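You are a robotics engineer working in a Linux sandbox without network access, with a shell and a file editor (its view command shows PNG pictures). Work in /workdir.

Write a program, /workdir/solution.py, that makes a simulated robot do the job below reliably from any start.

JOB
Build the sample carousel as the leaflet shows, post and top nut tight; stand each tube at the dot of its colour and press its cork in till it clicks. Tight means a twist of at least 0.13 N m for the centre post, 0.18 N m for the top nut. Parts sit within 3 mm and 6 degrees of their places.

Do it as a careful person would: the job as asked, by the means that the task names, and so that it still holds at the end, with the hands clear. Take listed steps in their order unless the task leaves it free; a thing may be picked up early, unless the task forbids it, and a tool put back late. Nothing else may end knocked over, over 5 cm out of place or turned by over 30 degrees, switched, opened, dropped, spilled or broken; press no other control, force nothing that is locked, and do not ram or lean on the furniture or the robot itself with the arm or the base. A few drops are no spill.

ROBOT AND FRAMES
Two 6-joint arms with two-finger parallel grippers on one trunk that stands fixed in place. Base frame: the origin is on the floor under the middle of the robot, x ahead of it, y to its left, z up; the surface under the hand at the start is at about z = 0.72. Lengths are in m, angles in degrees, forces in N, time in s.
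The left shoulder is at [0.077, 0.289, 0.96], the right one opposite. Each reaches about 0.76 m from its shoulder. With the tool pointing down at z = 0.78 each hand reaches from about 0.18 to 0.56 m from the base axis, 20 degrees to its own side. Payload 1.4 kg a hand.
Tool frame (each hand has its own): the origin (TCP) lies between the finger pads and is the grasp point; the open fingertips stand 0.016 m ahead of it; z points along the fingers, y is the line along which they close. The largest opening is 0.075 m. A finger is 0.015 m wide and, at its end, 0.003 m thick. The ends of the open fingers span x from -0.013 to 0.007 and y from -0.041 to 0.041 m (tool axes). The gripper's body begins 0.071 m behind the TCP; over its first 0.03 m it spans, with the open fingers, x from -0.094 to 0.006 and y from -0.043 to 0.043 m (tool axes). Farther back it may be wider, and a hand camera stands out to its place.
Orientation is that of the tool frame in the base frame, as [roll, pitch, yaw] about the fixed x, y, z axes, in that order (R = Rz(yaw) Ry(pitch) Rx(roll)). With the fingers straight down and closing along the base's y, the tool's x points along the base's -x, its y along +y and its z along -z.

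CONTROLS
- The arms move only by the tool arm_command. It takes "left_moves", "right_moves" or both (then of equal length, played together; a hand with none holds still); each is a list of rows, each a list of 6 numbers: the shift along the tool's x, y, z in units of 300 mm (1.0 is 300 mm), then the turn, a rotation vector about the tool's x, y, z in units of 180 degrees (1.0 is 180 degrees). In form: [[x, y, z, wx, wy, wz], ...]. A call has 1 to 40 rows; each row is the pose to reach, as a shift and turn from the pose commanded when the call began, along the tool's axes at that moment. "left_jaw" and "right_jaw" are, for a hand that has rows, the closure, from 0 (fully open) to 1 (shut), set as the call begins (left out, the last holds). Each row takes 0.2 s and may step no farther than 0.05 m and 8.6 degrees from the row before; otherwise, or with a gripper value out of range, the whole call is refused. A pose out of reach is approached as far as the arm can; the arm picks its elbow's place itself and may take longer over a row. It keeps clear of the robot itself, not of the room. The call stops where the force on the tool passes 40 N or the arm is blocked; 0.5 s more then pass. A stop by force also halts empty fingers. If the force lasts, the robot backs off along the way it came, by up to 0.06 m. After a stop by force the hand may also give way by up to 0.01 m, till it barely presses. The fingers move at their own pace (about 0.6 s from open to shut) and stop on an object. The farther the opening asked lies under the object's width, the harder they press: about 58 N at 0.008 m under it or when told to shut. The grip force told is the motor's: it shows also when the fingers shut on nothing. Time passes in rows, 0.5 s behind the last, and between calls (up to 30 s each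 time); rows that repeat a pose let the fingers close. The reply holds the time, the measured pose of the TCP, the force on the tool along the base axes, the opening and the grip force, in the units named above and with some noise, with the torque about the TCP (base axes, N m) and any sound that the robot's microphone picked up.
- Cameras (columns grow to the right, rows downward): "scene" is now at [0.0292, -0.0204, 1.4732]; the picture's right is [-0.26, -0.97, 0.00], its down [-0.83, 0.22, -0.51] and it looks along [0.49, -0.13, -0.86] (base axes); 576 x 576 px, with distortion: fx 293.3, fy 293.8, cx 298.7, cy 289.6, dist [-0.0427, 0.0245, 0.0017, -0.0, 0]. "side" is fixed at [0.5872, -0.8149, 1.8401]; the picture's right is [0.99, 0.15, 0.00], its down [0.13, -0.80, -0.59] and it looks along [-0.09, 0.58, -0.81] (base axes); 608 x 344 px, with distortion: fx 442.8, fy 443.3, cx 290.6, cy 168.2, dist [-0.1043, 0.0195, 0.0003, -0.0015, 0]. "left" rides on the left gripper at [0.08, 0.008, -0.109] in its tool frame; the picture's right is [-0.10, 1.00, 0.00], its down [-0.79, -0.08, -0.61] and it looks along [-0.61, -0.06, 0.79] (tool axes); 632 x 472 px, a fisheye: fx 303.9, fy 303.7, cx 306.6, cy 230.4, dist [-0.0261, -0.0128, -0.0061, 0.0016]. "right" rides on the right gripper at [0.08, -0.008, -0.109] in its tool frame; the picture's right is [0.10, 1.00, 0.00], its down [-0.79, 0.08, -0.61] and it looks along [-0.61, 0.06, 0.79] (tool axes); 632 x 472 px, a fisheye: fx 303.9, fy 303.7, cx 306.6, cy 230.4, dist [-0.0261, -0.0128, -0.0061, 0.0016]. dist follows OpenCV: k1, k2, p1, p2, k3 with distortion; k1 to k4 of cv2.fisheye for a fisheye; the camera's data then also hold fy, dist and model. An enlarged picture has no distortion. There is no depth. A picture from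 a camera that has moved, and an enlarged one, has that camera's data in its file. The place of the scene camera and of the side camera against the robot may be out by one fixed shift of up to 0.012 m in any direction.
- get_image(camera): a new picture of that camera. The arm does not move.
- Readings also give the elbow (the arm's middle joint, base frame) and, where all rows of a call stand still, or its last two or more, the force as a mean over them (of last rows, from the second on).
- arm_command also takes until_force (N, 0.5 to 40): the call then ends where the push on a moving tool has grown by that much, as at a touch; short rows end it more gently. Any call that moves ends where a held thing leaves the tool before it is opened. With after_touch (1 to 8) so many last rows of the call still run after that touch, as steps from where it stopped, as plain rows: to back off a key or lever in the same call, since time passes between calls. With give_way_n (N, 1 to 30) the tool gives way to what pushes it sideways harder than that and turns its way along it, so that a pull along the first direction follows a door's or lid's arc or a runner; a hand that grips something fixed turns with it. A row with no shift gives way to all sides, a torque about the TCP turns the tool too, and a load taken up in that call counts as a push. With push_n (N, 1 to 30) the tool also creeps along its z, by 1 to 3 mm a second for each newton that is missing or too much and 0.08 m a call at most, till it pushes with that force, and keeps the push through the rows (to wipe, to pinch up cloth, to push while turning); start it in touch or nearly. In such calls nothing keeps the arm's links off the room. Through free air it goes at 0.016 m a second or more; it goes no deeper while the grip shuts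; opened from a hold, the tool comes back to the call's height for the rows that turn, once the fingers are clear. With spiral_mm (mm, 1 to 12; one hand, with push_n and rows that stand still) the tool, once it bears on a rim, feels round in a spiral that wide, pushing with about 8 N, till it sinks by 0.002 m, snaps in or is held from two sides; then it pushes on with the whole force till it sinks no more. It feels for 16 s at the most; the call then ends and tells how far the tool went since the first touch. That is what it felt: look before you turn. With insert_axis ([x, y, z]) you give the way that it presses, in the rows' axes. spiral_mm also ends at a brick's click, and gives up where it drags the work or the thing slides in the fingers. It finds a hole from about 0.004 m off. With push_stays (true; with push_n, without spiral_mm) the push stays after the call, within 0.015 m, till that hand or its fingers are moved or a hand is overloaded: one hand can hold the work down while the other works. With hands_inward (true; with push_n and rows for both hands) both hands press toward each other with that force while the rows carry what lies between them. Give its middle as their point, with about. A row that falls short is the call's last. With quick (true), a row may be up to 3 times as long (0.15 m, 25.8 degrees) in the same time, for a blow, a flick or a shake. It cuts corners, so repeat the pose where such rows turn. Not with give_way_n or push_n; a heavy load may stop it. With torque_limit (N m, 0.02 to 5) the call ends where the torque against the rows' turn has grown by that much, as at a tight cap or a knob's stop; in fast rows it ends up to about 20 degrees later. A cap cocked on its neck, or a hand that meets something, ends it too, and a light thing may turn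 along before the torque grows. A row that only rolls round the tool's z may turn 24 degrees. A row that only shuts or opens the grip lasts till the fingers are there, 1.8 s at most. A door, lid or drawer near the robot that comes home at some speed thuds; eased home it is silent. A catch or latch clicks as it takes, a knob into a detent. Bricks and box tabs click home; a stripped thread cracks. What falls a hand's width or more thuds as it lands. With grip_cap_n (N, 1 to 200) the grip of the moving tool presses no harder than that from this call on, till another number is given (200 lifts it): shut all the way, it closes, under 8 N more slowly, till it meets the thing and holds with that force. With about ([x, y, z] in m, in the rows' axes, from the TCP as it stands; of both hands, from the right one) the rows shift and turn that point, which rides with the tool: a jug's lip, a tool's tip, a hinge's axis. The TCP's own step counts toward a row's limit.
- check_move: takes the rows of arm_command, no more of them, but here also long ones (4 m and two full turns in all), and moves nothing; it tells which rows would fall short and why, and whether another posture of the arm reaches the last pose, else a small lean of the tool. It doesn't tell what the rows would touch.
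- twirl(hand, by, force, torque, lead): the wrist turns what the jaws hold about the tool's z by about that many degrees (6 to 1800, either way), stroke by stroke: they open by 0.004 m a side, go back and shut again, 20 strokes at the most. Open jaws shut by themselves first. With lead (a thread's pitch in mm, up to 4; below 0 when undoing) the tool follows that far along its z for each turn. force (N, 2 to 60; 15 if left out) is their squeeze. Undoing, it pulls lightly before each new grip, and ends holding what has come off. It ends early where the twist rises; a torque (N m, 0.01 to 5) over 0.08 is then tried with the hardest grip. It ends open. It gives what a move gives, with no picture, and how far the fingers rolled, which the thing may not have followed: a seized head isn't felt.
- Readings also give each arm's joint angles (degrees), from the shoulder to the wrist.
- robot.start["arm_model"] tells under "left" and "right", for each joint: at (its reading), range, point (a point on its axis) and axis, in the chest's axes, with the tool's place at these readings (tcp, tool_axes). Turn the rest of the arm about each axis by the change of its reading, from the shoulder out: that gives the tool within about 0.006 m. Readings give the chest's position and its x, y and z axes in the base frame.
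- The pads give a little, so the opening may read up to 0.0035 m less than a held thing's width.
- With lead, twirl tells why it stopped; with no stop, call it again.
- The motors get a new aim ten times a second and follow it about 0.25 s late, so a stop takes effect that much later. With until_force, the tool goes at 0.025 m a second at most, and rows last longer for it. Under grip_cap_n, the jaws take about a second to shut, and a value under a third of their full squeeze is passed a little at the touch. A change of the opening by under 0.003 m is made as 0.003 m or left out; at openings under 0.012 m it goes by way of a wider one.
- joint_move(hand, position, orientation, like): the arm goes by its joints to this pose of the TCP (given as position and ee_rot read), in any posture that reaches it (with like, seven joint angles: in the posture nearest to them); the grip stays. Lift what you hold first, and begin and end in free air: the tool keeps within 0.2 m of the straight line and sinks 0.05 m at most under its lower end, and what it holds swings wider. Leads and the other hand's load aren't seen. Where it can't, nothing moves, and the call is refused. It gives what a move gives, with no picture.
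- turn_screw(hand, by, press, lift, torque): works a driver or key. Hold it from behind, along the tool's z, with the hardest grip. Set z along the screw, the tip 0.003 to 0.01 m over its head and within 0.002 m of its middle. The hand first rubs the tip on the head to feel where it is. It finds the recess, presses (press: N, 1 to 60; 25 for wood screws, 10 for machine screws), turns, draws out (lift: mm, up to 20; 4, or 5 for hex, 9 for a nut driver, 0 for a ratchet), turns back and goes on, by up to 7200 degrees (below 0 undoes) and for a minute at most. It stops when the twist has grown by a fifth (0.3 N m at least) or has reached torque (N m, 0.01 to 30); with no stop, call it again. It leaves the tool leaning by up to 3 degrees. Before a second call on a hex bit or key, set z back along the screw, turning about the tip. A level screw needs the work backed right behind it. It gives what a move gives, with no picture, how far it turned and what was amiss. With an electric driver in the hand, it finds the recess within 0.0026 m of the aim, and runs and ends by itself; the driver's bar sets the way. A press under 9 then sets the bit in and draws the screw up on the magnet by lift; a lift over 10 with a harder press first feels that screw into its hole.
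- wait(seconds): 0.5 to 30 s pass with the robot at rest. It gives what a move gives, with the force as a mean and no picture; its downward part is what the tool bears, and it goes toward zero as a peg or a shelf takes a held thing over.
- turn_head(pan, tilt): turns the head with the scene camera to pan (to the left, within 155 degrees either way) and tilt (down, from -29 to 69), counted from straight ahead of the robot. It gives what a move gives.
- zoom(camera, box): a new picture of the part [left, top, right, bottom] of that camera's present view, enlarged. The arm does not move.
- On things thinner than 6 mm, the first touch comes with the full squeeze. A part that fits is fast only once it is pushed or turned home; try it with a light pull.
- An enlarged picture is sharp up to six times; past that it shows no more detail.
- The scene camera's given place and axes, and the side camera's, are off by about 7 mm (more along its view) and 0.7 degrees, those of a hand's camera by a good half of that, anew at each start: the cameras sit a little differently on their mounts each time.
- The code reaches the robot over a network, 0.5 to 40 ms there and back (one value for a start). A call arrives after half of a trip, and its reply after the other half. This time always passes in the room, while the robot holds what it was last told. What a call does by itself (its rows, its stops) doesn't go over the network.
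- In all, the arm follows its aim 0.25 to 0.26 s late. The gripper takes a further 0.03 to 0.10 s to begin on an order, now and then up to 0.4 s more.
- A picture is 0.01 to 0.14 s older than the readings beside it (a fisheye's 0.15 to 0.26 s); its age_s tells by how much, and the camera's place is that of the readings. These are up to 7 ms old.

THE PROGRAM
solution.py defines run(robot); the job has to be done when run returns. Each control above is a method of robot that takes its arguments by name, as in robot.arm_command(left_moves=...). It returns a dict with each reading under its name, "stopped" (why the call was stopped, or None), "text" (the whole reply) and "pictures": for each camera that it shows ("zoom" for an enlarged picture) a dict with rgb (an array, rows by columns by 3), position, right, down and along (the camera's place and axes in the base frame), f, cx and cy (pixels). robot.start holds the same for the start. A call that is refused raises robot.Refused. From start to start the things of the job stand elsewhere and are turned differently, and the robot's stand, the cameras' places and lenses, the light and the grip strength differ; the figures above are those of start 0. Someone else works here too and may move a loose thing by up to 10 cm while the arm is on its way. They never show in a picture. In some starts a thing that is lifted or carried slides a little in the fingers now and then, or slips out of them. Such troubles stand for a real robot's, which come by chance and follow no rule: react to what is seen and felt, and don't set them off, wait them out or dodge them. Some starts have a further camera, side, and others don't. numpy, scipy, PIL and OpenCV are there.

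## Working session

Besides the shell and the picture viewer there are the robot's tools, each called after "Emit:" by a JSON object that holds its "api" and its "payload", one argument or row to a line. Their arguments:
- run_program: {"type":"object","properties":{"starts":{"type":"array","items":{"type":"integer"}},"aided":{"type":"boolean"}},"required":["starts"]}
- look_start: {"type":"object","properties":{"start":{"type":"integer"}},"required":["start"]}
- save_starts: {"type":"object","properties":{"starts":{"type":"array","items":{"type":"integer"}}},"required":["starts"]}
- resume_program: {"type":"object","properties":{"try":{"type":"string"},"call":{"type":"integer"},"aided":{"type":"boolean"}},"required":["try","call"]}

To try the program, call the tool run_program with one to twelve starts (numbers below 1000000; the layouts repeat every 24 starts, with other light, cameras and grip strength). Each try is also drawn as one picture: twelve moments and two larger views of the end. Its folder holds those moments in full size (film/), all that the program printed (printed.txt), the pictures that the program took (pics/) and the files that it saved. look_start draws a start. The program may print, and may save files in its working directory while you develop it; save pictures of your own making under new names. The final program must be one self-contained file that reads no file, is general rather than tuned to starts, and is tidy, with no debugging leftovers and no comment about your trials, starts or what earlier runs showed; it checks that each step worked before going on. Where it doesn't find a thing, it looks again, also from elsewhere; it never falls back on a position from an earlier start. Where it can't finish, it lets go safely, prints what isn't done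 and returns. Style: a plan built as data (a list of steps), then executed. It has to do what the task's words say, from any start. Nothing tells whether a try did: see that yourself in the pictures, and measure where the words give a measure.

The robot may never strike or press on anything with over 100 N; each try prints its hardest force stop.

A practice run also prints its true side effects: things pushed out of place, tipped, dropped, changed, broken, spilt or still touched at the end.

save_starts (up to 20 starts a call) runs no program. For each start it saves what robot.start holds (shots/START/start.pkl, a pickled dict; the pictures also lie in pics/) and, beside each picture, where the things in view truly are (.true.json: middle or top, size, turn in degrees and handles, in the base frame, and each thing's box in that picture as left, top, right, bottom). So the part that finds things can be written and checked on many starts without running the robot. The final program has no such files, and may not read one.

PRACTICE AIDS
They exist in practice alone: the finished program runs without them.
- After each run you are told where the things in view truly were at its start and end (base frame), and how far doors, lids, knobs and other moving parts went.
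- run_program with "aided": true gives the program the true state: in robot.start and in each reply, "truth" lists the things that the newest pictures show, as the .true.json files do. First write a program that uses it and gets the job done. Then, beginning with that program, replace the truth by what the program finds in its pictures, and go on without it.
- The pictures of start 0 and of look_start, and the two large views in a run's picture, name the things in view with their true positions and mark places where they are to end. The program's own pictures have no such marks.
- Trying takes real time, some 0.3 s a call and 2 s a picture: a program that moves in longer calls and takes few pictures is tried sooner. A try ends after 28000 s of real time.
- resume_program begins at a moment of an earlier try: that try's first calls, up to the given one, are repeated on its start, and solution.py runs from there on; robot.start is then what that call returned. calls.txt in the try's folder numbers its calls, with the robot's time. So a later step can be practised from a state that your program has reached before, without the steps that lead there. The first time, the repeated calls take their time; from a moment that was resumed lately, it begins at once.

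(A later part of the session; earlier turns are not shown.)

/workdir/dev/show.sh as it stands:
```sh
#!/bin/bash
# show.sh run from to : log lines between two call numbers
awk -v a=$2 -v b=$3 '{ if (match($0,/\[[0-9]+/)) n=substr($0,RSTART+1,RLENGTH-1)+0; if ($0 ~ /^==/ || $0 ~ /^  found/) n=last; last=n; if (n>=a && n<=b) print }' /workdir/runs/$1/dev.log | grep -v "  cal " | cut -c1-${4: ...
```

Emit:
{"api": "run_program", "payload": {
  "starts": [84,85,86,87,88,89,90,91,92,93,94,95]
}}

```text
start 84: the program ran to its end; ended at 1659 s after 1045 calls; force stops 0; side effects: none; picture: runs/029_start84/film.png
truly, at the start (base frame, m): carousel base middle [0.475, -0.048, 0.736], turned -134.0 degrees; tube disc middle [0.254, -0.249, 0.729], turned -151.0 degrees; mint tube middle [0.647, 0.035, 0.771], turned -134.0 degrees; chamomile tube middle [0.636, 0.181, 0.767], turned -19.0 degrees; hibiscus tube middle [0.682, 0.07, 0.771], turned -134.0 degrees; lavender tube middle [0.665, 0.256, 0.767], turned -120.0 degrees; marigold tube middle [0.753, 0.178, 0.767], turned 60.0 degrees; cornflower tube middle [0.612, -0.001, 0.771], turned -134.0 degrees; rose tube middle [0.59, 0.056, 0.771], turned -134.0 degrees; centre post middle [0.4, -0.195, 0.731], turned 143.0 degrees; top nut middle [0.335, -0.092, 0.737], turned -76.0 degrees; cork middle [0.508, 0.127, 0.733], turned -35.0 degrees; cork middle [0.476, 0.194, 0.733], turned 142.0 degrees; cork middle [0.426, 0.118, 0.733], turned -128.0 degrees; cork middle [0.362, 0.072, 0.733], turned 41.0 degrees; cork middle [0.312, -0.013, 0.733], turned -76.0 degrees
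truly, at the end (base frame, m): carousel base middle [0.461, -0.054, 0.736], turned -133.0 degrees; tube disc middle [0.46, -0.054, 0.799], turned 177.0 degrees; mint tube middle [0.422, -0.019, 0.777], turned -177.0 degrees; chamomile tube middle [0.409, -0.063, 0.777], turned -47.0 degrees; hibiscus tube middle [0.435, -0.1, 0.777], turned 121.0 degrees; lavender tube middle [0.479, -0.102, 0.777], turned 172.0 degrees; marigold tube middle [0.51, -0.069, 0.777], turned 17.0 degrees; cornflower tube middle [0.504, -0.024, 0.777], turned -155.0 degrees; rose tube middle [0.464, -0.003, 0.778], turned -141.0 degrees; centre post middle [0.461, -0.054, 0.779], turned 178.0 degrees; top nut middle [0.461, -0.054, 0.825], turned -114.0 degrees; cork middle [0.48, -0.102, 0.826], turned -61.0 degrees; cork middle [0.409, -0.063, 0.826], turned 107.0 degrees; cork middle [0.51, -0.069, 0.826], turned -122.0 degrees; cork middle [0.504, -0.024, 0.826], turned 56.0 degrees; cork middle [0.464, -0.003, 0.826], turned -75.0 degrees
trouble with 'press a cork into the blue tube': the cork is not seen where it should be
left: 0

start 85: the program ran to its end; ended at 1814 s after 1169 calls; force stops 0; side effects: none; picture: runs/029_start85/film.png
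truly, at the start (base frame, m): carousel base middle [0.525, -0.05, 0.736], turned -90.0 degrees; tube disc middle [0.534, -0.309, 0.729], turned -89.0 degrees; mint tube middle [0.563, 0.16, 0.771], turned -90.0 degrees; chamomile tube middle [0.436, 0.245, 0.767], turned 25.0 degrees; hibiscus tube middle [0.563, 0.21, 0.771], turned -90.0 degrees; lavender tube middle [0.518, 0.334, 0.767], turned 92.0 degrees; marigold tube middle [0.583, 0.301, 0.767], turned 155.0 degrees; cornflower tube middle [0.541, 0.072, 0.767], turned 61.0 degrees; rose tube middle [0.436, 0.136, 0.767], turned -49.0 degrees; centre post middle [0.512, -0.179, 0.731], turned -180.0 degrees; top nut middle [0.385, -0.123, 0.737], turned -54.0 degrees; cork middle [0.33, 0.119, 0.733], turned -33.0 degrees; cork middle [0.39, 0.076, 0.733], turned 59.0 degrees; cork middle [0.359, 0.004, 0.733], turned -46.0 degrees; cork middle [0.39, -0.067, 0.733], turned 101.0 degrees; cork middle [0.338, -0.055, 0.733], turned -160.0 degrees
truly, at the end (base frame, m): carousel base middle [0.537, -0.054, 0.736], turned -92.0 degrees; tube disc middle [0.537, -0.054, 0.799], turned -39.0 degrees; mint tube middle [0.485, -0.052, 0.778], turned -98.0 degrees; chamomile tube middle [0.504, -0.094, 0.777], turned -2.0 degrees; hibiscus tube middle [0.548, -0.105, 0.777], turned -119.0 degrees; lavender tube middle [0.583, -0.078, 0.777], turned 22.0 degrees; marigold tube middle [0.584, -0.032, 0.777], turned 106.0 degrees; cornflower tube middle [0.55, -0.004, 0.777], turned 84.0 degrees; rose tube middle [0.506, -0.012, 0.778], turned -66.0 degrees; centre post middle [0.537, -0.054, 0.779], turned 150.0 degrees; top nut middle [0.537, -0.054, 0.825], turned -113.0 degrees; cork middle [0.504,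 -0.094, 0.826], turned -96.0 degrees; cork middle [0.584, -0.032, 0.826], turned 59.0 degrees; cork middle [0.55, -0.004, 0.826], turned -34.0 degrees; cork middle [0.506, -0.012, 0.826], turned 95.0 degrees; cork middle [0.583, -0.078, 0.826], turned -176.0 degrees
trouble with 'stand the post on the base's stud': the post is not seen where it should be
trouble with 'stand the post on the base's stud': no grip takes the post toward its place
left: 0

start 86: the program ran to its end; ended at 1434 s after 932 calls; force stops 0; side effects: none; picture: runs/029_start86/film.png
truly, at the start (base frame, m): carousel base middle [0.475, 0.0, 0.736], turned -90.0 degrees; tube disc middle [0.452, -0.308, 0.729], turned -101.0 degrees; mint tube middle [0.511, 0.201, 0.771], turned -91.0 degrees; chamomile tube middle [0.397, 0.25, 0.767], turned 162.0 degrees; hibiscus tube middle [0.512, 0.251, 0.771], turned -91.0 degrees; lavender tube middle [0.369, 0.335, 0.767], turned 144.0 degrees; marigold tube middle [0.49, 0.358, 0.767], turned 106.0 degrees; cornflower tube middle [0.51, 0.151, 0.771], turned -91.0 degrees; rose tube middle [0.382, 0.163, 0.767], turned 150.0 degrees; centre post middle [0.492, -0.145, 0.731], turned 145.0 degrees; top nut middle [0.406, -0.157, 0.737], turned 174.0 degrees; cork middle [0.302, 0.204, 0.733], turned -122.0 degrees; cork middle [0.325, 0.147, 0.733], turned -77.0 degrees; cork middle [0.322, 0.065, 0.733], turned -74.0 degrees; cork middle [0.336, -0.028, 0.733], turned -83.0 degrees; cork middle [0.347, -0.093, 0.733], turned -14.0 degrees
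truly, at the end (base frame, m): carousel base middle [0.475, 0.001, 0.736], turned -93.0 degrees; tube disc middle [0.475, 0.001, 0.799], turned -43.0 degrees; mint tube middle [0.423, 0.004, 0.777], turned -160.0 degrees; chamomile tube middle [0.44, -0.037, 0.777], turned 130.0 degrees; hibiscus tube middle [0.483, -0.05, 0.777], turned -78.0 degrees; lavender tube middle [0.521, -0.025, 0.778], turned 62.0 degrees; marigold tube middle [0.522, 0.02, 0.777], turned -11.0 degrees; cornflower tube middle [0.49, 0.051, 0.777], turned -101.0 degrees; rose tube middle [0.446, 0.043, 0.777], turned 145.0 degrees; centre post middle [0.475, 0.001, 0.779], turned -144.0 degrees; top nut middle [0.475, 0.001, 0.825], turned 154.0 degrees; cork middle [0.423, 0.004, 0.826], turned -139.0 degrees; cork middle [0.483, -0.05, 0.826], turned -123.0 degrees; cork middle [0.522, 0.02, 0.826], turned -94.0 degrees; cork middle [0.446, 0.043, 0.826], turned -67.0 degrees; cork middle [0.49, 0.051, 0.826], turned 52.0 degrees
left: 0

start 87: the program ran to its end; ended at 1712 s after 1127 calls; force stops 0; side effects: none; picture: runs/029_start87/film.png
truly, at the start (base frame, m): carousel base middle [0.525, -0.05, 0.736], turned -90.0 degrees; tube disc middle [0.516, -0.366, 0.729], turned -75.0 degrees; mint tube middle [0.579, 0.155, 0.771], turned -95.0 degrees; chamomile tube middle [0.41, 0.116, 0.767], turned 153.0 degrees; hibiscus tube middle [0.584, 0.204, 0.771], turned -95.0 degrees; lavender tube middle [0.55, 0.378, 0.767], turned 152.0 degrees; marigold tube middle [0.523, 0.324, 0.767], turned 87.0 degrees; cornflower tube middle [0.575, 0.105, 0.771], turned -95.0 degrees; rose tube middle [0.521, 0.135, 0.771], turned -95.0 degrees; centre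 post middle [0.566, -0.207, 0.758], turned -77.0 degrees; top nut middle [0.504, -0.215, 0.737], turned -99.0 degrees; cork middle [0.447, 0.237, 0.733], turned -34.0 degrees; cork middle [0.448, 0.175, 0.733], turned -71.0 degrees; cork middle [0.397, 0.042, 0.733], turned -179.0 degrees; cork middle [0.384, -0.05, 0.733], turned -154.0 degrees; cork middle [0.353, -0.129, 0.733], turned -79.0 degrees
truly, at the end (base frame, m): carousel base middle [0.534, -0.05, 0.736], turned -99.0 degrees; tube disc middle [0.534, -0.05, 0.799], turned -98.0 degrees; mint tube middle [0.482, -0.042, 0.777], turned -125.0 degrees; chamomile tube middle [0.496, -0.085, 0.777], turned 159.0 degrees; hibiscus tube middle [0.537, -0.102, 0.778], turned -130.0 degrees; lavender tube middle [0.577, -0.079, 0.777], turned 115.0 degrees; marigold tube middle [0.583, -0.036, 0.777], turned 70.0 degrees; cornflower tube middle [0.554, -0.002, 0.777], turned -104.0 degrees; rose tube middle [0.508, -0.005, 0.777], turned -116.0 degrees; centre post middle [0.534, -0.05, 0.779], turned -71.0 degrees; top nut middle [0.534, -0.05, 0.825], turned -144.0 degrees; cork middle [0.482, -0.042, 0.826], turned -67.0 degrees; cork middle [0.537, -0.102, 0.826], turned -102.0 degrees; cork middle [0.554, -0.002, 0.826], turned -178.0 degrees; cork middle [0.508, -0.005, 0.826], turned -161.0 degrees; cork middle [0.583, -0.036, 0.826], turned -38.0 degrees
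trouble with 'slide the disc onto the post': the disc is not seen where it should be
trouble with 'slide the disc onto the post': the fingers missed the disc
trouble with 'slide the disc onto the post': no hand gets a free view
left: 0

start 88: the program ran to its end; ended at 1560 s after 1006 calls; force stops 0; side effects: none; picture: runs/029_start88/film.png
truly, at the start (base frame, m): carousel base middle [0.477, 0.018, 0.736], turned -135.0 degrees; tube disc middle [0.25, -0.19, 0.729], turned -120.0 degrees; mint tube middle [0.648, 0.132, 0.771], turned -144.0 degrees; chamomile tube middle [0.635, 0.192, 0.771], turned -144.0 degrees; hibiscus tube middle [0.688, 0.162, 0.771], turned -144.0 degrees; lavender tube middle [0.711, 0.311, 0.767], turned -40.0 degrees; marigold tube middle [0.68, 0.382, 0.767], turned -101.0 degrees; cornflower tube middle [0.607, 0.103, 0.771], turned -144.0 degrees; rose tube middle [0.532, 0.235, 0.767], turned -69.0 degrees; centre post middle [0.367, -0.083, 0.731], turned -21.0 degrees; top nut middle [0.314, -0.023, 0.737], turned -154.0 degrees; cork middle [0.551, 0.296, 0.733], turned 126.0 degrees; cork middle [0.447, 0.181, 0.733], turned 103.0 degrees; cork middle [0.392, 0.209, 0.733], turned -82.0 degrees; cork middle [0.368, 0.115, 0.733], turned -166.0 degrees; cork middle [0.323, 0.05, 0.733], turned 60.0 degrees
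truly, at the end (base frame, m): carousel base middle [0.477, 0.02, 0.736], turned -138.0 degrees; tube disc middle [0.478, 0.02, 0.799], turned -35.0 degrees; mint tube middle [0.443, 0.058, 0.777], turned -159.0 degrees; chamomile tube middle [0.426, 0.016, 0.777], turned -171.0 degrees; hibiscus tube middle [0.447, -0.023, 0.777], turned 125.0 degrees; lavender tube middle [0.492, -0.031, 0.777], turned 121.0 degrees; marigold tube middle [0.525, 0.0, 0.777], turned -111.0 degrees; cornflower tube middle [0.523, 0.044, 0.777], turned 180.0 degrees; rose tube middle [0.486, 0.071, 0.777], turned -84.0 degrees; centre post middle [0.477, 0.02, 0.779], turned 78.0 degrees; top nut middle [0.477, 0.02, 0.825], turned -178.0 degrees; cork middle [0.443, 0.058, 0.826], turned 91.0 degrees; cork middle [0.525, 0.0, 0.826], turned 112.0 degrees; cork middle [0.492, -0.031, 0.826], turned -106.0 degrees; cork middle [0.486, 0.071, 0.826], turned -164.0 degrees; cork middle [0.523, 0.044, 0.826], turned 59.0 degrees
left: 0

start 89: the program ran to its end; ended at 2377 s after 1535 calls; force stops 4, the hardest at 50 N; side effects: none; picture: runs/029_start89/film.png
truly, at the start (base frame, m): carousel base middle [0.477, -0.124, 0.736], turned -135.0 degrees; tube disc middle [0.249, -0.329, 0.729], turned -148.0 degrees; mint tube middle [0.671, -0.045, 0.767], turned 46.0 degrees; chamomile tube middle [0.579, 0.115, 0.767], turned -58.0 degrees; hibiscus tube middle [0.688, 0.033, 0.771], turned -135.0 degrees; lavender tube middle [0.611, 0.214, 0.767], turned -133.0 degrees; marigold tube middle [0.755, 0.146, 0.767], turned -124.0 degrees; cornflower tube middle [0.617, -0.037, 0.771], turned -135.0 degrees; rose tube middle [0.595, 0.02, 0.771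], turned -135.0 degrees; centre post middle [0.412, -0.257, 0.731], turned -97.0 degrees; top nut middle [0.44, 0.096, 0.737], turned 96.0 degrees; cork middle [0.497, 0.121, 0.733], turned -27.0 degrees; cork middle [0.506, 0.035, 0.733], turned 138.0 degrees; cork middle [0.421, 0.039, 0.733], turned -128.0 degrees; cork middle [0.369, 0.013, 0.733], turned 87.0 degrees; cork middle [0.335, -0.163, 0.733], turned 99.0 degrees
truly, at the end (base frame, m): carousel base middle [0.314, -0.181, 0.736], turned 111.0 degrees; tube disc middle [0.314, -0.18, 0.799], turned 113.0 degrees; mint tube middle [0.362, -0.162, 0.778], turned -78.0 degrees; chamomile tube middle [0.329, -0.131, 0.778], turned 167.0 degrees; hibiscus tube middle [0.285, -0.138, 0.778], turned 97.0 degrees; lavender tube middle [0.262, -0.177, 0.787], turned -98.0 degrees; marigold tube middle [0.266, -0.348, 0.734], turned 154.0 degrees; cornflower tube middle [0.322, -0.232, 0.778], turned 126.0 degrees; rose tube middle [0.359, -0.207, 0.778], turned 101.0 degrees; centre post middle [0.314, -0.181, 0.779], turned -34.0 degrees; top nut middle [0.314, -0.181, 0.825], turned -75.0 degrees; cork middle [0.362, -0.16, 0.826], turned -154.0 degrees; cork middle [0.323, -0.232, 0.826], turned 43.0 degrees; cork middle [0.255, -0.178, 0.835], turned 57.0 degrees; cork middle [0.284, -0.138, 0.826], turned -68.0 degrees; cork middle [0.287, -0.304, 0.735], turned 152.0 degrees
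trouble with 'press a cork into the orange tube': the base is not seen where it should be
trouble with 'press a cork into the orange tube': the cork does not go in
trouble with 'press a cork into the orange tube': the base is not seen where it should be
ol passed its limit at 40 N (the readings are from after the stop); the commanded pose is now the measured one
ol passed its limit at 42 N (the readings are from after the stop); the commanded pose is now the measured one
left: 1

start 90: the program ran to its end; ended at 1444 s after 913 calls; force stops 0; side effects: none; picture: runs/029_start90/film.png
truly, at the start (base frame, m): carousel base middle [0.477, -0.124, 0.736], turned -135.0 degrees; tube disc middle [0.27, -0.329, 0.729], turned -121.0 degrees; mint tube middle [0.696, -0.018, 0.767], turned -119.0 degrees; chamomile tube middle [0.631, 0.055, 0.771], turned -135.0 degrees; hibiscus tube middle [0.688, 0.033, 0.771], turned -135.0 degrees; lavender tube middle [0.557, 0.117, 0.767], turned -92.0 degrees; marigold tube middle [0.77, 0.154, 0.767], turned 147.0 degrees; cornflower tube middle [0.622, -0.089, 0.767], turned -148.0 degrees; rose tube middle [0.595, 0.02, 0.771], turned -135.0 degrees; centre post middle [0.421, -0.242, 0.758], turned -140.0 degrees; top nut middle [0.35, -0.219, 0.737], turned -149.0 degrees; cork middle [0.505, 0.159, 0.733], turned 165.0 degrees; cork middle [0.501, 0.038, 0.733], turned 81.0 degrees; cork middle [0.429, 0.03, 0.733], turned -121.0 degrees; cork middle [0.381, 0.0, 0.733], turned 1.0 degrees; cork middle [0.299, -0.066, 0.733], turned -158.0 degrees
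truly, at the end (base frame, m): carousel base middle [0.482, -0.113, 0.736], turned -173.0 degrees; tube disc middle [0.482, -0.113, 0.799], turned -68.0 degrees; mint tube middle [0.475, -0.062, 0.777], turned 180.0 degrees; chamomile tube middle [0.438, -0.086, 0.778], turned -154.0 degrees; hibiscus tube middle [0.434, -0.131, 0.778], turned -137.0 degrees; lavender tube middle [0.466, -0.162, 0.778], turned -142.0 degrees; marigold tube middle [0.511, -0.156, 0.778], turned 40.0 degrees; cornflower tube middle [0.534, -0.118, 0.778], turned -125.0 degrees; rose tube middle [0.518, -0.076, 0.777], turned -152.0 degrees; centre post middle [0.482, -0.113, 0.779], turned -115.0 degrees; top nut middle [0.482, -0.113, 0.825], turned 150.0 degrees; cork middle [0.475, -0.062, 0.826], turned 139.0 degrees; cork middle [0.534, -0.117, 0.826], turned 82.0 degrees; cork middle [0.511, -0.156, 0.826], turned 154.0 degrees; cork middle [0.518, -0.076, 0.826], turned 9.0 degrees; cork middle [0.434, -0.132, 0.826], turned -147.0 degrees
left: 0

start 91: the program ran to its end; ended at 1670 s after 1040 calls; force stops 0; side effects: none; picture: runs/029_start91/film.png
truly, at the start (base frame, m): carousel base middle [0.474, -0.04, 0.736], turned -135.0 degrees; tube disc middle [0.257, -0.249, 0.729], turned -144.0 degrees; mint tube middle [0.653, 0.069, 0.771], turned -135.0 degrees; chamomile tube middle [0.588, 0.23, 0.767], turned -129.0 degrees; hibiscus tube middle [0.688, 0.104, 0.771], turned -135.0 degrees; lavender tube middle [0.642, 0.311, 0.767], turned -32.0 degrees; marigold tube middle [0.739, 0.218, 0.767], turned -131.0 degrees; cornflower tube middle [0.617, 0.033, 0.771], turned -135.0 degrees; rose tube middle [0.549, 0.188, 0.767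], turned -8.0 degrees; centre post middle [0.369, -0.113, 0.731], turned -38.0 degrees; top nut middle [0.399, -0.181, 0.737], turned -13.0 degrees; cork middle [0.478, 0.2, 0.733], turned -134.0 degrees; cork middle [0.449, 0.114, 0.733], turned -170.0 degrees; cork middle [0.527, 0.121, 0.733], turned -77.0 degrees; cork middle [0.358, 0.068, 0.733], turned -140.0 degrees; cork middle [0.332, -0.006, 0.733], turned -130.0 degrees
truly, at the end (base frame, m): carousel base middle [0.481, -0.044, 0.736], turned -137.0 degrees; tube disc middle [0.48, -0.044, 0.799], turned 171.0 degrees; mint tube middle [0.446, -0.006, 0.777], turned 97.0 degrees; chamomile tube middle [0.429, -0.047, 0.777], turned -161.0 degrees; hibiscus tube middle [0.451, -0.087, 0.777], turned 136.0 degrees; lavender tube middle [0.496, -0.093, 0.777], turned -111.0 degrees; marigold tube middle [0.529, -0.062, 0.777], turned 47.0 degrees; cornflower tube middle [0.526, -0.018, 0.777], turned -169.0 degrees; rose tube middle [0.49, 0.008, 0.777], turned -27.0 degrees; centre post middle [0.481, -0.044, 0.779], turned 55.0 degrees; top nut middle [0.481, -0.044, 0.825], turned 24.0 degrees; cork middle [0.429, -0.047, 0.826], turned -177.0 degrees; cork middle [0.526, -0.018, 0.826], turned -178.0 degrees; cork middle [0.496, -0.093, 0.826], turned -96.0 degrees; cork middle [0.529, -0.062, 0.826], turned -9.0 degrees; cork middle [0.49, 0.008, 0.826], turned -122.0 degrees
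trouble with 'press a cork into the orange tube': the base is not seen where it should be
left: 0

start 92: the program ran to its end; ended at 2587 s after 1698 calls; force stops 0; side effects: none; picture: runs/029_start92/film.png
truly, at the start (base frame, m): carousel base middle [0.518, -0.023, 0.736], turned -94.0 degrees; tube disc middle [0.508, -0.348, 0.729], turned -110.0 degrees; mint tube middle [0.563, 0.16, 0.771], turned -90.0 degrees; chamomile tube middle [0.409, 0.22, 0.767], turned -61.0 degrees; hibiscus tube middle [0.563, 0.21, 0.771], turned -90.0 degrees; lavender tube middle [0.446, 0.327, 0.767], turned 31.0 degrees; marigold tube middle [0.54, 0.334, 0.767], turned 114.0 degrees; cornflower tube middle [0.563, 0.11, 0.771], turned -90.0 degrees; rose tube middle [0.458, 0.166, 0.767], turned 8.0 degrees; centre post middle [0.371, -0.174, 0.731], turned 112.0 degrees; top nut middle [0.513, -0.216, 0.737], turned -65.0 degrees; cork middle [0.378, 0.145, 0.733], turned 171.0 degrees; cork middle [0.373, 0.088, 0.733], turned -110.0 degrees; cork middle [0.444, 0.116, 0.733], turned -102.0 degrees; cork middle [0.369, -0.009, 0.733], turned 12.0 degrees; cork middle [0.341, -0.076, 0.733], turned -78.0 degrees
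truly, at the end (base frame, m): carousel base middle [0.536, -0.021, 0.736], turned -103.0 degrees; tube disc middle [0.535, -0.021, 0.799], turned -102.0 degrees; mint tube middle [0.485, -0.009, 0.777], turned -106.0 degrees; chamomile tube middle [0.495, -0.053, 0.777], turned -91.0 degrees; hibiscus tube middle [0.536, -0.073, 0.777], turned -86.0 degrees; lavender tube middle [0.577, -0.053, 0.777], turned -24.0 degrees; marigold tube middle [0.586, -0.009, 0.777], turned 43.0 degrees; cornflower tube middle [0.558, 0.027, 0.777], turned -94.0 degrees; rose tube middle [0.513, 0.026, 0.777], turned -7.0 degrees; centre post middle [0.536, -0.021, 0.779], turned 58.0 degrees; top nut middle [0.536, -0.021, 0.825], turned -82.0 degrees; cork middle [0.495, -0.053, 0.826], turned 159.0 degrees; cork middle [0.586, -0.009, 0.826], turned -97.0 degrees; cork middle [0.577, -0.053, 0.826], turned -106.0 degrees; cork middle [0.513, 0.026, 0.826], turned 55.0 degrees; cork middle [0.536, -0.073, 0.826], turned -93.0 degrees
trouble with 'press a cork into the purple tube': the cork does not go in
trouble with 'press a cork into the purple tube': the cork does not go in
trouble with 'press a cork into the purple tube': the cork does not go in
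trouble with 'press a cork into the purple tube': the cork does not go in
trouble with 'press a cork into the purple tube': the cork does not go in
left: 0

start 93: the program ran to its end; ended at 1748 s after 1114 calls; force stops 0; side effects: none; picture: runs/029_start93/film.png
truly, at the start (base frame, m): carousel base middle [0.525, -0.05, 0.736], turned -90.0 degrees; tube disc middle [0.498, -0.327, 0.729], turned -95.0 degrees; mint tube middle [0.563, 0.16, 0.771], turned -90.0 degrees; chamomile tube middle [0.507, 0.185, 0.771], turned -90.0 degrees; hibiscus tube middle [0.563, 0.21, 0.771], turned -90.0 degrees; lavender tube middle [0.443, 0.235, 0.767], turned -81.0 degrees; marigold tube middle [0.537, 0.345, 0.767], turned -22.0 degrees; cornflower tube middle [0.529, 0.073, 0.767], turned -36.0 degrees; rose tube middle [0.36, 0.081, 0.767], turned -34.0 degrees; centre post middle [0.462, -0.185, 0.731], turned -96.0 degrees; top nut middle [0.59, -0.219, 0.737], turned -175.0 degrees; cork middle [0.375, 0.222, 0.733], turned 159.0 degrees; cork middle [0.413, 0.122, 0.733], turned 8.0 degrees; cork middle [0.347, 0.001, 0.733], turned 21.0 degrees; cork middle [0.395, -0.052, 0.733], turned -92.0 degrees; cork middle [0.377, -0.132, 0.733], turned -140.0 degrees
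truly, at the end (base frame, m): carousel base middle [0.543, -0.054, 0.736], turned -94.0 degrees; tube disc middle [0.542, -0.054, 0.799], turned -93.0 degrees; mint tube middle [0.491, -0.05, 0.777], turned -99.0 degrees; chamomile tube middle [0.508, -0.093, 0.777], turned -107.0 degrees; hibiscus tube middle [0.551, -0.105, 0.777], turned -110.0 degrees; lavender tube middle [0.588, -0.079, 0.777], turned -125.0 degrees; marigold tube middle [0.591, -0.034, 0.777], turned -100.0 degrees; cornflower tube middle [0.557, -0.004, 0.777], turned -17.0 degrees; rose tube middle [0.513, -0.011, 0.777], turned -26.0 degrees; centre post middle [0.543, -0.054, 0.779], turned -70.0 degrees; top nut middle [0.543, -0.054, 0.825], turned 166.0 degrees; cork middle [0.491, -0.05, 0.826], turned 134.0 degrees; cork middle [0.588, -0.079, 0.826], turned -19.0 degrees; cork middle [0.591, -0.034, 0.826], turned -1.0 degrees; cork middle [0.513, -0.011, 0.826], turned -94.0 degrees; cork middle [0.557, -0.004, 0.826], turned -117.0 degrees
trouble with 'tighten the top nut': no free way for the right hand
trouble with 'press a cork into the orange tube': the base is not seen where it should be
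left: 0

start 94: the program ran to its end; ended at 1796 s after 1173 calls; force stops 0; side effects: none; picture: runs/029_start94/film.png
truly, at the start (base frame, m): carousel base middle [0.525, -0.05, 0.736], turned -90.0 degrees; tube disc middle [0.529, -0.352, 0.729], turned -101.0 degrees; mint tube middle [0.544, 0.133, 0.771], turned -94.0 degrees; chamomile tube middle [0.49, 0.162, 0.771], turned -94.0 degrees; hibiscus tube middle [0.547, 0.183, 0.771], turned -94.0 degrees; lavender tube middle [0.385, 0.327, 0.767], turned 152.0 degrees; marigold tube middle [0.554, 0.322, 0.767], turned 124.0 degrees; cornflower tube middle [0.54, 0.084, 0.771], turned -94.0 degrees; rose tube middle [0.486, 0.112, 0.771], turned -94.0 degrees; centre post middle [0.511, -0.193, 0.731], turned 144.0 degrees; top nut middle [0.442, -0.206, 0.737], turned -148.0 degrees; cork middle [0.424, 0.197, 0.733], turned 49.0 degrees; cork middle [0.405, 0.128, 0.733], turned 117.0 degrees; cork middle [0.388, 0.023, 0.733], turned -96.0 degrees; cork middle [0.332, -0.16, 0.733], turned 133.0 degrees; cork middle [0.387, -0.067, 0.733], turned -1.0 degrees
truly, at the end (base frame, m): carousel base middle [0.519, -0.049, 0.736], turned -101.0 degrees; tube disc middle [0.519, -0.05, 0.799], turned -102.0 degrees; mint tube middle [0.469, -0.039, 0.777], turned -86.0 degrees; chamomile tube middle [0.479, -0.082, 0.777], turned -126.0 degrees; hibiscus tube middle [0.52, -0.101, 0.777], turned -113.0 degrees; lavender tube middle [0.561, -0.08, 0.777], turned 88.0 degrees; marigold tube middle [0.57, -0.036, 0.777], turned 74.0 degrees; cornflower tube middle [0.54, -0.002, 0.777], turned -98.0 degrees; rose tube middle [0.496, -0.003, 0.777], turned -105.0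 degrees; centre post middle [0.519, -0.049, 0.779], turned 129.0 degrees; top nut middle [0.519, -0.049, 0.825], turned 180.0 degrees; cork middle [0.469, -0.039, 0.826], turned 20.0 degrees; cork middle [0.561, -0.08, 0.826], turned 101.0 degrees; cork middle [0.54, -0.002, 0.826], turned -81.0 degrees; cork middle [0.52, -0.101, 0.826], turned 119.0 degrees; cork middle [0.496, -0.003, 0.826], turned 20.0 degrees
trouble with 'stand the green tube at its dot': the green tube is not seen where it should be
trouble with 'press a cork into the red tube': the cork is not seen where it should be
left: 0

start 95: the program ran to its end; ended at 1551 s after 967 calls; force stops 0; side effects: none; picture: runs/029_start95/film.png
truly, at the start (base frame, m): carousel base middle [0.477, -0.124, 0.736], turned -135.0 degrees; tube disc middle [0.288, -0.313, 0.729], turned -149.0 degrees; mint tube middle [0.645, 0.0, 0.771], turned -136.0 degrees; chamomile tube middle [0.554, 0.169, 0.767], turned -108.0 degrees; hibiscus tube middle [0.681, 0.034, 0.771], turned -136.0 degrees; lavender tube middle [0.649, 0.215, 0.767], turned 35.0 degrees; marigold tube middle [0.78, 0.128, 0.767], turned -84.0 degrees; cornflower tube middle [0.609, -0.035, 0.771], turned -136.0 degrees; rose tube middle [0.47, 0.072, 0.767], turned 139.0 degrees; centre post middle [0.372, -0.041, 0.731], turned -46.0 degrees; top nut middle [0.384, -0.222, 0.737], turned -33.0 degrees; cork middle [0.581, 0.119, 0.733], turned -126.0 degrees; cork middle [0.433, 0.105, 0.733], turned -137.0 degrees; cork middle [0.415, -0.006, 0.733], turned -110.0 degrees; cork middle [0.348, 0.021, 0.733], turned 75.0 degrees; cork middle [0.329, -0.064, 0.733], turned -156.0 degrees
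truly, at the end (base frame, m): carousel base middle [0.478, -0.122, 0.736], turned -147.0 degrees; tube disc middle [0.477, -0.122, 0.799], turned -95.0 degrees; mint tube middle [0.449, -0.079, 0.777], turned 171.0 degrees; chamomile tube middle [0.425, -0.117, 0.777], turned -139.0 degrees; hibiscus tube middle [0.441, -0.16, 0.777], turned 160.0 degrees; lavender tube middle [0.485, -0.174, 0.777], turned -113.0 degrees; marigold tube middle [0.78, 0.128, 0.767], turned -84.0 degrees; cornflower tube middle [0.526, -0.104, 0.777], turned -111.0 degrees; rose tube middle [0.493, -0.073, 0.777], turned 126.0 degrees; centre post middle [0.478, -0.122, 0.779], turned -180.0 degrees; top nut middle [0.478, -0.122, 0.825], turned -102.0 degrees; cork middle [0.581, 0.119, 0.733], turned -126.0 degrees; cork middle [0.433, 0.105, 0.733], turned -137.0 degrees; cork middle [0.415, -0.006, 0.733], turned -110.0 degrees; cork middle [0.348, 0.021, 0.733], turned 75.0 degrees; cork middle [0.329, -0.064, 0.733], turned -156.0 degrees
trouble with 'stand the orange tube at its dot': no grip takes the orange tube toward its place
trouble with 'stand the orange tube at its dot': no grip takes the orange tube toward its place
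trouble with 'stand the orange tube at its dot': no grip takes the orange tube toward its place
trouble with 'stand the orange tube at its dot': no grip takes the orange tube toward its place
trouble with 'stand the orange tube at its dot': no grip takes the orange tube toward its place
left: 8
```

```bash
cd /workdir; for s in 84 85 87 89 91 92 93 94 95; do echo "== $s"; grep "^>> .*trouble" runs/029_start$s/dev.log | cut -c1-130 | head -12; done
```

```text
== 84
>> [932] trouble with 'press a cork into the blue tube': the cork is not seen where it should be
== 85
>> [131] trouble with 'stand the post on the base's stud': the post is not seen where it should be
>> [175] trouble with 'stand the post on the base's stud': no grip takes the post toward its place
== 87
>> [220] trouble with 'slide the disc onto the post': the disc is not seen where it should be
>> [269] trouble with 'slide the disc onto the post': the fingers missed the disc
>> [309] trouble with 'slide the disc onto the post': no hand gets a free view
== 89
>> [969] trouble with 'press a cork into the orange tube': the base is not seen where it should be
>> [1133] trouble with 'press a cork into the orange tube': the cork does not go in
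>> [1359] trouble with 'press a cork into the orange tube': the base is not seen where it should be
>> [1362] trouble with 'press a cork into the orange tube': the right hand: stopped in row 28 (right hand): the force on the tool 
>> [1365] trouble with 'press a cork into the orange tube': the right hand: stopped in row 33 (right hand): the force on the tool 
>> [1372] trouble with 'press a cork into the orange tube': the right hand: stopped in row 6 (right hand): the force on the tool p
>> [1377] trouble with 'press a cork into the orange tube': the right hand: stopped in row 8 (right hand): the force on the tool p
>> [1436] trouble with 'press a cork into the orange tube': the base is not seen where it should be
>> [1485] trouble with 'press a cork into the orange tube': the base is not seen where it should be
>> [1530] trouble with 'press a cork into the orange tube': the base is not seen where it should be
== 91
>> [895] trouble with 'press a cork into the orange tube': the base is not seen where it should be
== 92
>> [923] trouble with 'press a cork into the purple tube': the cork does not go in
>> [1026] trouble with 'press a cork into the purple tube': the cork does not go in
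>> [1233] trouble with 'press a cork into the purple tube': the cork does not go in
>> [1396] trouble with 'press a cork into the purple tube': the cork does not go in
>> [1564] trouble with 'press a cork into the purple tube': the cork does not go in
== 93
>> [518] trouble with 'tighten the top nut': no free way for the right hand
>> [962] trouble with 'press a cork into the orange tube': the base is not seen where it should be
== 94
>> [780] trouble with 'stand the green tube at its dot': the green tube is not seen where it should be
>> [964] trouble with 'press a cork into the red tube': the cork is not seen where it should be
== 95
>> [695] trouble with 'stand the orange tube at its dot': no grip takes the orange tube toward its place
>> [734] trouble with 'stand the orange tube at its dot': no grip takes the orange tube toward its place
>> [774] trouble with 'stand the orange tube at its dot': no grip takes the orange tube toward its place
>> [814] trouble with 'stand the orange tube at its dot': no grip takes the orange tube toward its place
>> [848] trouble with 'stand the orange tube at its dot': no grip takes the orange tube toward its place
>> [888] trouble with 'stand the orange tube at its dot': no grip takes the orange tube toward its place
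>> [928] trouble with 'stand the orange tube at its dot': no grip takes the orange tube toward its place
>> [962] trouble with 'stand the orange tube at its dot': no grip takes the orange tube toward its place
```

View /workdir/runs/029_start89/film.png

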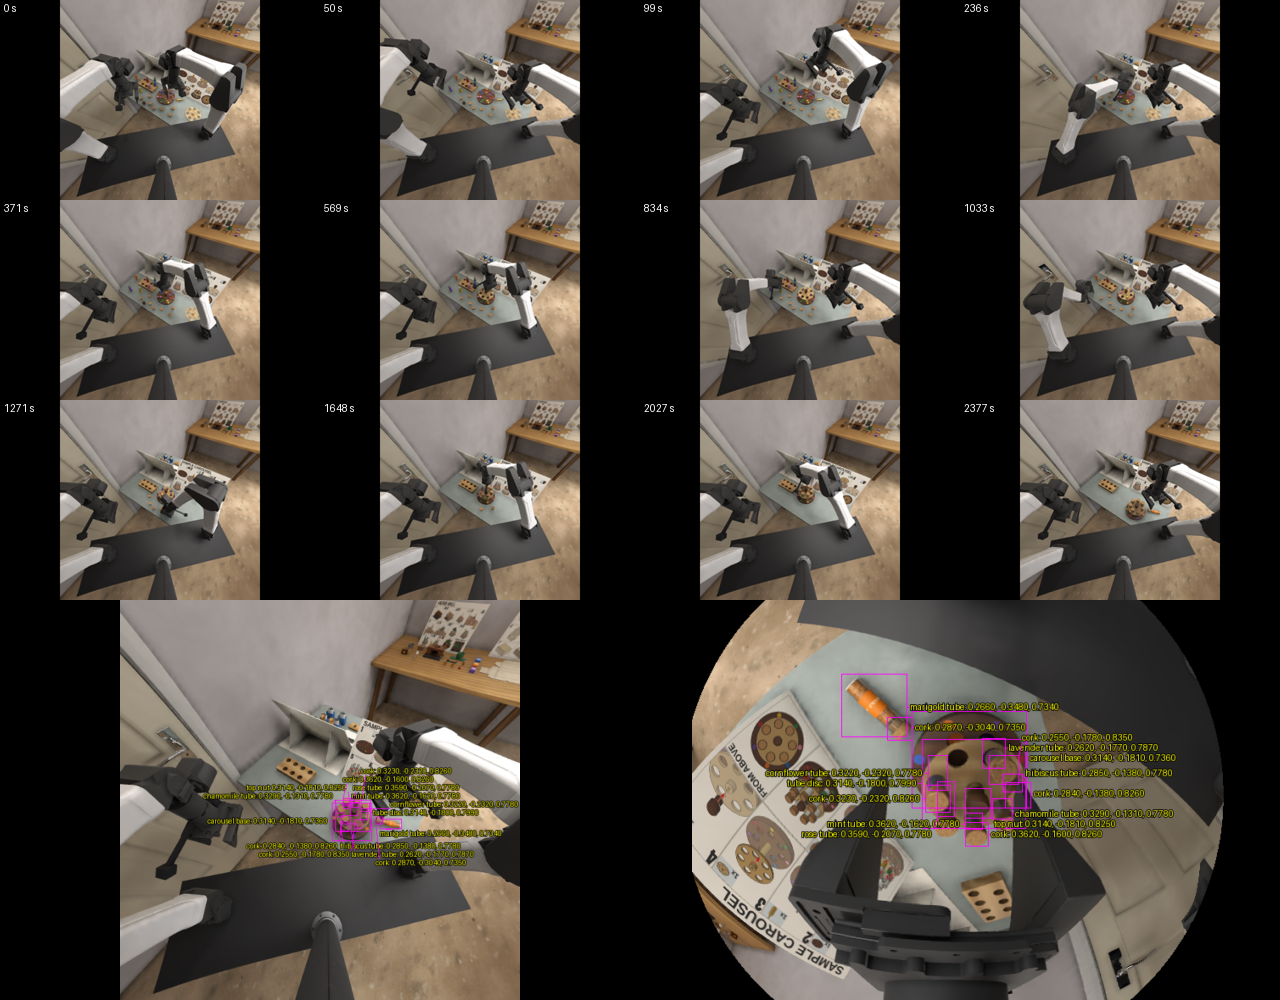

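```bash
cd /workdir; grep "^>> .*done\|^>> .*trouble" runs/029_start89/dev.log | cut -c1-100 | tail -24; bash dev/show.sh 029_start89 955 972 150
```

```text
>> [456] done: tighten the top nut
>> [484] done: stand the yellow tube at its dot
>> [530] done: stand the purple tube at its dot
>> [564] done: stand the blue tube at its dot
>> [593] done: stand the pink tube at its dot
>> [639] done: stand the green tube at its dot
>> [686] done: stand the red tube at its dot
>> [735] done: stand the orange tube at its dot
>> [764] done: press a cork into the green tube
>> [820] done: press a cork into the yellow tube
>> [848] done: press a cork into the red tube
>> [875] done: press a cork into the purple tube
>> [969] trouble with 'press a cork into the orange tube': the base is not seen where it should be
>> [1133] trouble with 'press a cork into the orange tube': the cork does not go in
>> [1220] done: press a cork into the blue tube
>> [1262] done: press a cork into the pink tube
>> [1359] trouble with 'press a cork into the orange tube': the base is not seen where it should be
>> [1362] trouble with 'press a cork into the orange tube': the right hand: stopped in row 28 (right
>> [1365] trouble with 'press a cork into the orange tube': the right hand: stopped in row 33 (right
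>> [1372] trouble with 'press a cork into the orange tube': the right hand: stopped in row 6 (right 
>> [1377] trouble with 'press a cork into the orange tube': the right hand: stopped in row 8 (right 
>> [1436] trouble with 'press a cork into the orange tube': the base is not seen where it should be
>> [1485] trouble with 'press a cork into the orange tube': the base is not seen where it should be
>> [1530] trouble with 'press a cork into the orange tube': the base is not seen where it should be
  [955] push 0 miss [-3.   3.4 -0. ] turn [0.1 0.2 0.5] Fz 3.4 Tz 0.08 w 28.4
  [956] push 0 miss [-2.1  3.8  5.9] turn [0.1 0.1 0.4] Fz 8.2 Tz 0.02 w 28.4
  [957] push 2 miss [-1.6  4.2 14.8] turn [ 0.1 -0.4  0.6] Fz 16.4 Tz 0.02 w 28.4
  [958] push 0 miss [-2.8  3.4 -0.6] turn [ 0.2 -0.3  0.6] Fz 3.6 Tz -0.02 w 28.4
  [959] push 0 miss [-0.1  4.6  5.7] turn [ 0.3 -0.6  0.6] Fz 8.1 Tz -0.02 w 28.4
  [960] push 2 miss [ 0.6  5.3 14.9] turn [ 0.1 -0.9  0.7] Fz 14.3 Tz 0.01 w 28.4
  [961] push 0 miss [ 0.1  4.3 -0.4] turn [ 0.5 -0.5  0.6] Fz 3.5 Tz -0.05 w 28.4
  [962] push 0 miss [1.5 5.  5.3] turn [ 0.5 -0.6  0.5] Fz 9.2 Tz -0.01 w 28.4
  [963] push 2 miss [ 1.9  5.4 14.8] turn [ 0.4 -1.   0.7] Fz 13.9 Tz -0.02 w 28.4
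  [964] push 0 miss [ 0.9  4.5 -0.3] turn [ 0.7 -0.9  0.4] Fz 2.4 Tz -0.06 w 28.4
  [965] push 0 miss [ 0.5  2.7 -9.9] turn [ 0.4 -0.4  0.2] Fz -1.2 Tz 0.05 w 28.4
  [967] moved right to [ 517 -155  848] off 3.3 mm 0.4 deg F [0. 0. 1.] w 28.4 cpu 0.1
  [968] fit CORK_load 0.60 at [ 521.  -156.1  828.4] moved [-0.3 -0.1  0.1 -0.1  0.2  0. ]
  [969] fit STACK_fits 0.25 at [ 470.7 -134.9  719.1] moved [-4.4 -1.3  0.2 -0.1 -0.2  0.5]
  [969] fit STACK_fits 0.32 at [ 470.4 -134.7  718.8] moved [-3.3 -2.8 -0.1 -0.3  0.  28.5]
  [969] fit STACK_fits 0.34 at [ 470.3 -134.6  718.8] moved [-3.1 -2.7 -0.1 -0.1  0.2 29.1]
== trouble: call 969, t 1544, real 3083, cpu 123
>> [969] trouble with 'press a cork into the orange tube': the base is not seen where it should be
 [969] withdraw left 0.0408
 [969] withdraw right 0.0284
 [970] set_aside 
  [971] push 0 miss [-4.  -0.4 -8.4] turn [-0.4  0.9  0. ] Fz -2.5 Tz 0.02 w 28.4
  [972] push 0 miss [ 1.3 -0.5  2.4] turn [-0.1 -0.3 -0. ] Fz -0.6 Tz 0.01 w 28.4
 [972] put_down at [469 114 720] axis [0. 0. 1.] az 50
```

```bash
cd /workdir; bash dev/show.sh 029_start89 1020 1075 150
```

```text
  [1020] push 0 miss [-0.3  1.1 -0.9] turn [ 0.   0.1 -0. ] Fz 0.5 Tz 0.04 w 40.8
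  [1021] closed w 28.6 g 36
  [1022] push 0 miss [-2.2 -1.6 -9. ] turn [-0.5  0.6  0.1] Fz -0.7 Tz 0.02 w 28.6
  [1023] push 0 miss [1.3 0.5 2.9] turn [ 0.2 -0.4 -0. ] Fz -0.4 Tz -0.01 w 28.6
  [1025] fit CORK_load 0.58 at [469.3 112.5 765.1] moved [-0.8 -0.6  1.2 -0.1 -0.6 -0. ]
  [1027] moved right to [ 521 -155  849] off 5.4 mm 0.7 deg F [0. 0. 1.] w 28.6 cpu 0.1
  [1028] fit CORK_load 0.63 at [ 522.6 -152.9  832.4] moved [ 0.1  0.  -0.1 -0.   0.1  0. ]
  [1029] fit STACK_fits 0.26 at [ 468.3 -132.5  719.5] moved [ 2.6  0.6 -0.5 -0.   0.1  0.3]
  [1029] fit STACK_fits 0.45 at [ 469.4 -133.3  719.5] moved [ 1.1  0.8 -0.5  0.6  0.3 27.5]
  [1029] fit STACK_fits 0.29 at [ 467.3 -133.2  720.7] moved [ 1.8  2.8  0.7 -0.   0.1 24.7]
  [1029] fit TUBE_on_ca 0.36 at [ 516.5 -156.5  709.5] moved [-1.1  1.  -0.1 -0.6 -0.5 -0. ]
  [1030] push 0 miss [ 1.5 -0.6  8.5] turn [-0.5 -0.8 -0.4] Fz 4.7 Tz -0.06 w 28.6
 [1030] work_in catch 0.0120 az 218
  [1031] push 0 miss [ 0.4 -0.7 14.9] turn [-0.4 -0.8  0.4] Fz 7.8 Tz -0.07 w 28.6
  [1032] push 2 miss [ 0.7 -0.3 24.5] turn [-0.4 -1.1  0.9] Fz 14.0 Tz 0.02 w 28.6
  [1033] push 0 miss [ 0.2 -0.6  8.8] turn [-0.3 -0.8  0.8] Fz 3.7 Tz -0.01 w 28.6
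  [1034] push 0 miss [ 0.8 -1.4 15. ] turn [-0.3 -0.7  0.7] Fz 7.8 Tz 0.00 w 28.6
  [1035] push 2 miss [ 1.4 -0.7 24.3] turn [-0.5 -1.2  0.8] Fz 13.2 Tz -0.02 w 28.6
  [1036] push 0 miss [ 0.5 -1.2  8.8] turn [-0.1 -0.9  0.8] Fz 4.3 Tz 0.01 w 28.6
  [1037] push 0 miss [ 2.2 -1.7 15.2] turn [-0.1 -1.1  0.7] Fz 11.3 Tz 0.01 w 28.6
  [1038] push 2 miss [ 2.7 -1.1 24.5] turn [-0.4 -1.7  0.8] Fz 14.7 Tz -0.04 w 28.6
  [1039] push 0 miss [ 2.8 -1.4  9. ] turn [-0.4 -0.9  0.6] Fz 7.2 Tz -0.07 w 28.6
  [1040] push 0 miss [ 4.3 -1.5 15.3] turn [-0.2 -1.6  0.5] Fz 10.1 Tz -0.03 w 28.6
  [1041] push 2 miss [ 5.  -0.9 24.3] turn [-0.3 -2.2  0.6] Fz 14.5 Tz 0.00 w 28.6
  [1042] push 0 miss [ 4.3 -1.3  8.7] turn [-0.2 -1.5  0.7] Fz 4.3 Tz 0.00 w 28.6
  [1043] push 0 miss [ 7.4 -0.3 15. ] turn [-0.1 -2.   0.6] Fz 8.0 Tz -0.03 w 28.6
  [1044] push 2 miss [ 7.9  0.2 24.1] turn [ 0.  -2.8  0.6] Fz 12.0 Tz -0.01 w 28.6
  [1045] push 0 miss [ 7.4 -0.4  8.4] turn [ 0.2 -2.4  0.4] Fz 5.3 Tz 0.00 w 28.6
  [1046] push 0 miss [ 8.1 -0.2 14.4] turn [ 0.3 -2.7  0.4] Fz 7.6 Tz 0.02 w 28.6
  [1047] push 2 miss [ 9.2  0.4 24.2] turn [ 0.1 -2.9  0.4] Fz 12.0 Tz -0.03 w 28.6
  [1048] push 0 miss [8.3 0.1 8.3] turn [ 0.3 -2.3  0.2] Fz 2.8 Tz 0.01 w 28.6
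  [1049] push 0 miss [ 9.3  0.1 14.6] turn [ 0.4 -2.4  0.2] Fz 7.6 Tz -0.02 w 28.6
  [1050] push 2 miss [10.   1.  24.1] turn [ 0.1 -3.2  0.4] Fz 12.1 Tz -0.01 w 28.6
  [1051] push 0 miss [8.7 0.  8.6] turn [ 0.2 -2.6  0.3] Fz 3.7 Tz 0.00 w 28.6
  [1052] push 0 miss [ 0.7 -0.7 -2.7] turn [ 0.1 -0.3  0.3] Fz 1.3 Tz 0.03 w 28.6
  [1054] moved right to [ 520 -153  849] off 2.9 mm 0.5 deg F [1. 0. 2.] w 28.6 cpu 0.1
  [1055] fit CORK_load 0.62 at [ 520.2 -155.   825.1] moved [-0.2 -0.1  0.2 -0.1  0.2 -0. ]
  [1056] fit STACK_fits 0.44 at [ 471.1 -133.4  718.6] moved [-1.3 -1.2 -0.9  0.1  0.2 -0.2]
  [1056] fit STACK_fits 0.44 at [ 471.1 -133.4  718.6] moved [-0.7 -1.6 -0.9  0.   0.2 23.8]
  [1056] fit STACK_fits 0.45 at [ 470.3 -134.1  719.5] moved [-1.  -0.5 -0.   0.   0.1 23.8]
  [1056] fit TUBE_on_ca 0.57 at [ 517.7 -156.4  710.4] moved [ 0.6 -0.9  1.   0.4  0.7 -0. ]
  [1057] push 0 miss [-2.1 -1.6  7.8] turn [ 0.1  0.4 -0.1] Fz 4.2 Tz -0.02 w 28.6
 [1057] work_in catch 0.0120 az 218
  [1058] push 0 miss [-2.1 -2.3 14.4] turn [-0.7 -0.4 -0.1] Fz 10.5 Tz -0.01 w 28.6
  [1059] push 2 miss [-1.2 -1.5 23.4] turn [-1.7 -0.8  0.6] Fz 16.3 Tz -0.04 w 28.6
  [1060] push 0 miss [-1.6 -2.   7.8] turn [-1.5 -0.3  0.3] Fz 6.5 Tz -0.04 w 28.6
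  [1061] push 0 miss [-1.8 -3.9 14.2] turn [-1.5 -0.1  0.3] Fz 9.1 Tz 0.00 w 28.6
  [1062] push 2 miss [-1.3 -3.  23.6] turn [-2.1 -0.7  0.4] Fz 16.6 Tz 0.02 w 28.6
  [1063] push 0 miss [-2.  -3.7  8. ] turn [-1.9 -0.2  0.1] Fz 8.2 Tz 0.04 w 28.6
  [1064] push 0 miss [-0.9 -4.1 14.4] turn [-2.  -0.4  0. ] Fz 11.0 Tz 0.00 w 28.6
  [1065] push 2 miss [-0.9 -3.4 23.3] turn [-2.1 -1.   0.3] Fz 14.3 Tz -0.04 w 28.6
  [1066] push 0 miss [-1.2 -4.4  8. ] turn [-1.8 -0.5  0.3] Fz 5.9 Tz -0.01 w 28.6
  [1067] push 0 miss [-0.6 -3.2 14.5] turn [-1.9 -0.7  0.2] Fz 9.5 Tz 0.05 w 28.6
  [1068] push 2 miss [ 0.  -3.5 23.6] turn [-1.9 -1.1  0.4] Fz 14.6 Tz -0.03 w 28.6
  [1069] push 0 miss [-0.8 -4.4  8.1] turn [-1.5 -0.8  0.2] Fz 4.8 Tz -0.02 w 28.6
  [1070] push 0 miss [-0.4 -3.6 14.1] turn [-1.6 -0.8  0.2] Fz 9.6 Tz 0.04 w 28.6
  [1071] push 2 miss [ 0.3 -3.1 23.8] turn [-2.  -1.2  0.1] Fz 15.0 Tz -0.02 w 28.6
  [1072] push 0 miss [-0.2 -4.   8.2] turn [-1.9 -0.7  0.2] Fz 7.6 Tz -0.03 w 28.6
  [1073] push 0 miss [ 1.4 -2.8 14. ] turn [-1.9 -1.1  0.3] Fz 10.8 Tz -0.04 w 28.6
  [1074] push 2 miss [ 1.7 -2.5 23.5] turn [-1.8 -1.6  0.3] Fz 15.0 Tz -0.04 w 28.6
  [1075] push 0 miss [ 0.8 -2.2  7.6] turn [-1.5 -0.8  0.3] Fz 5.8 Tz 0.06 w 28.6
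```

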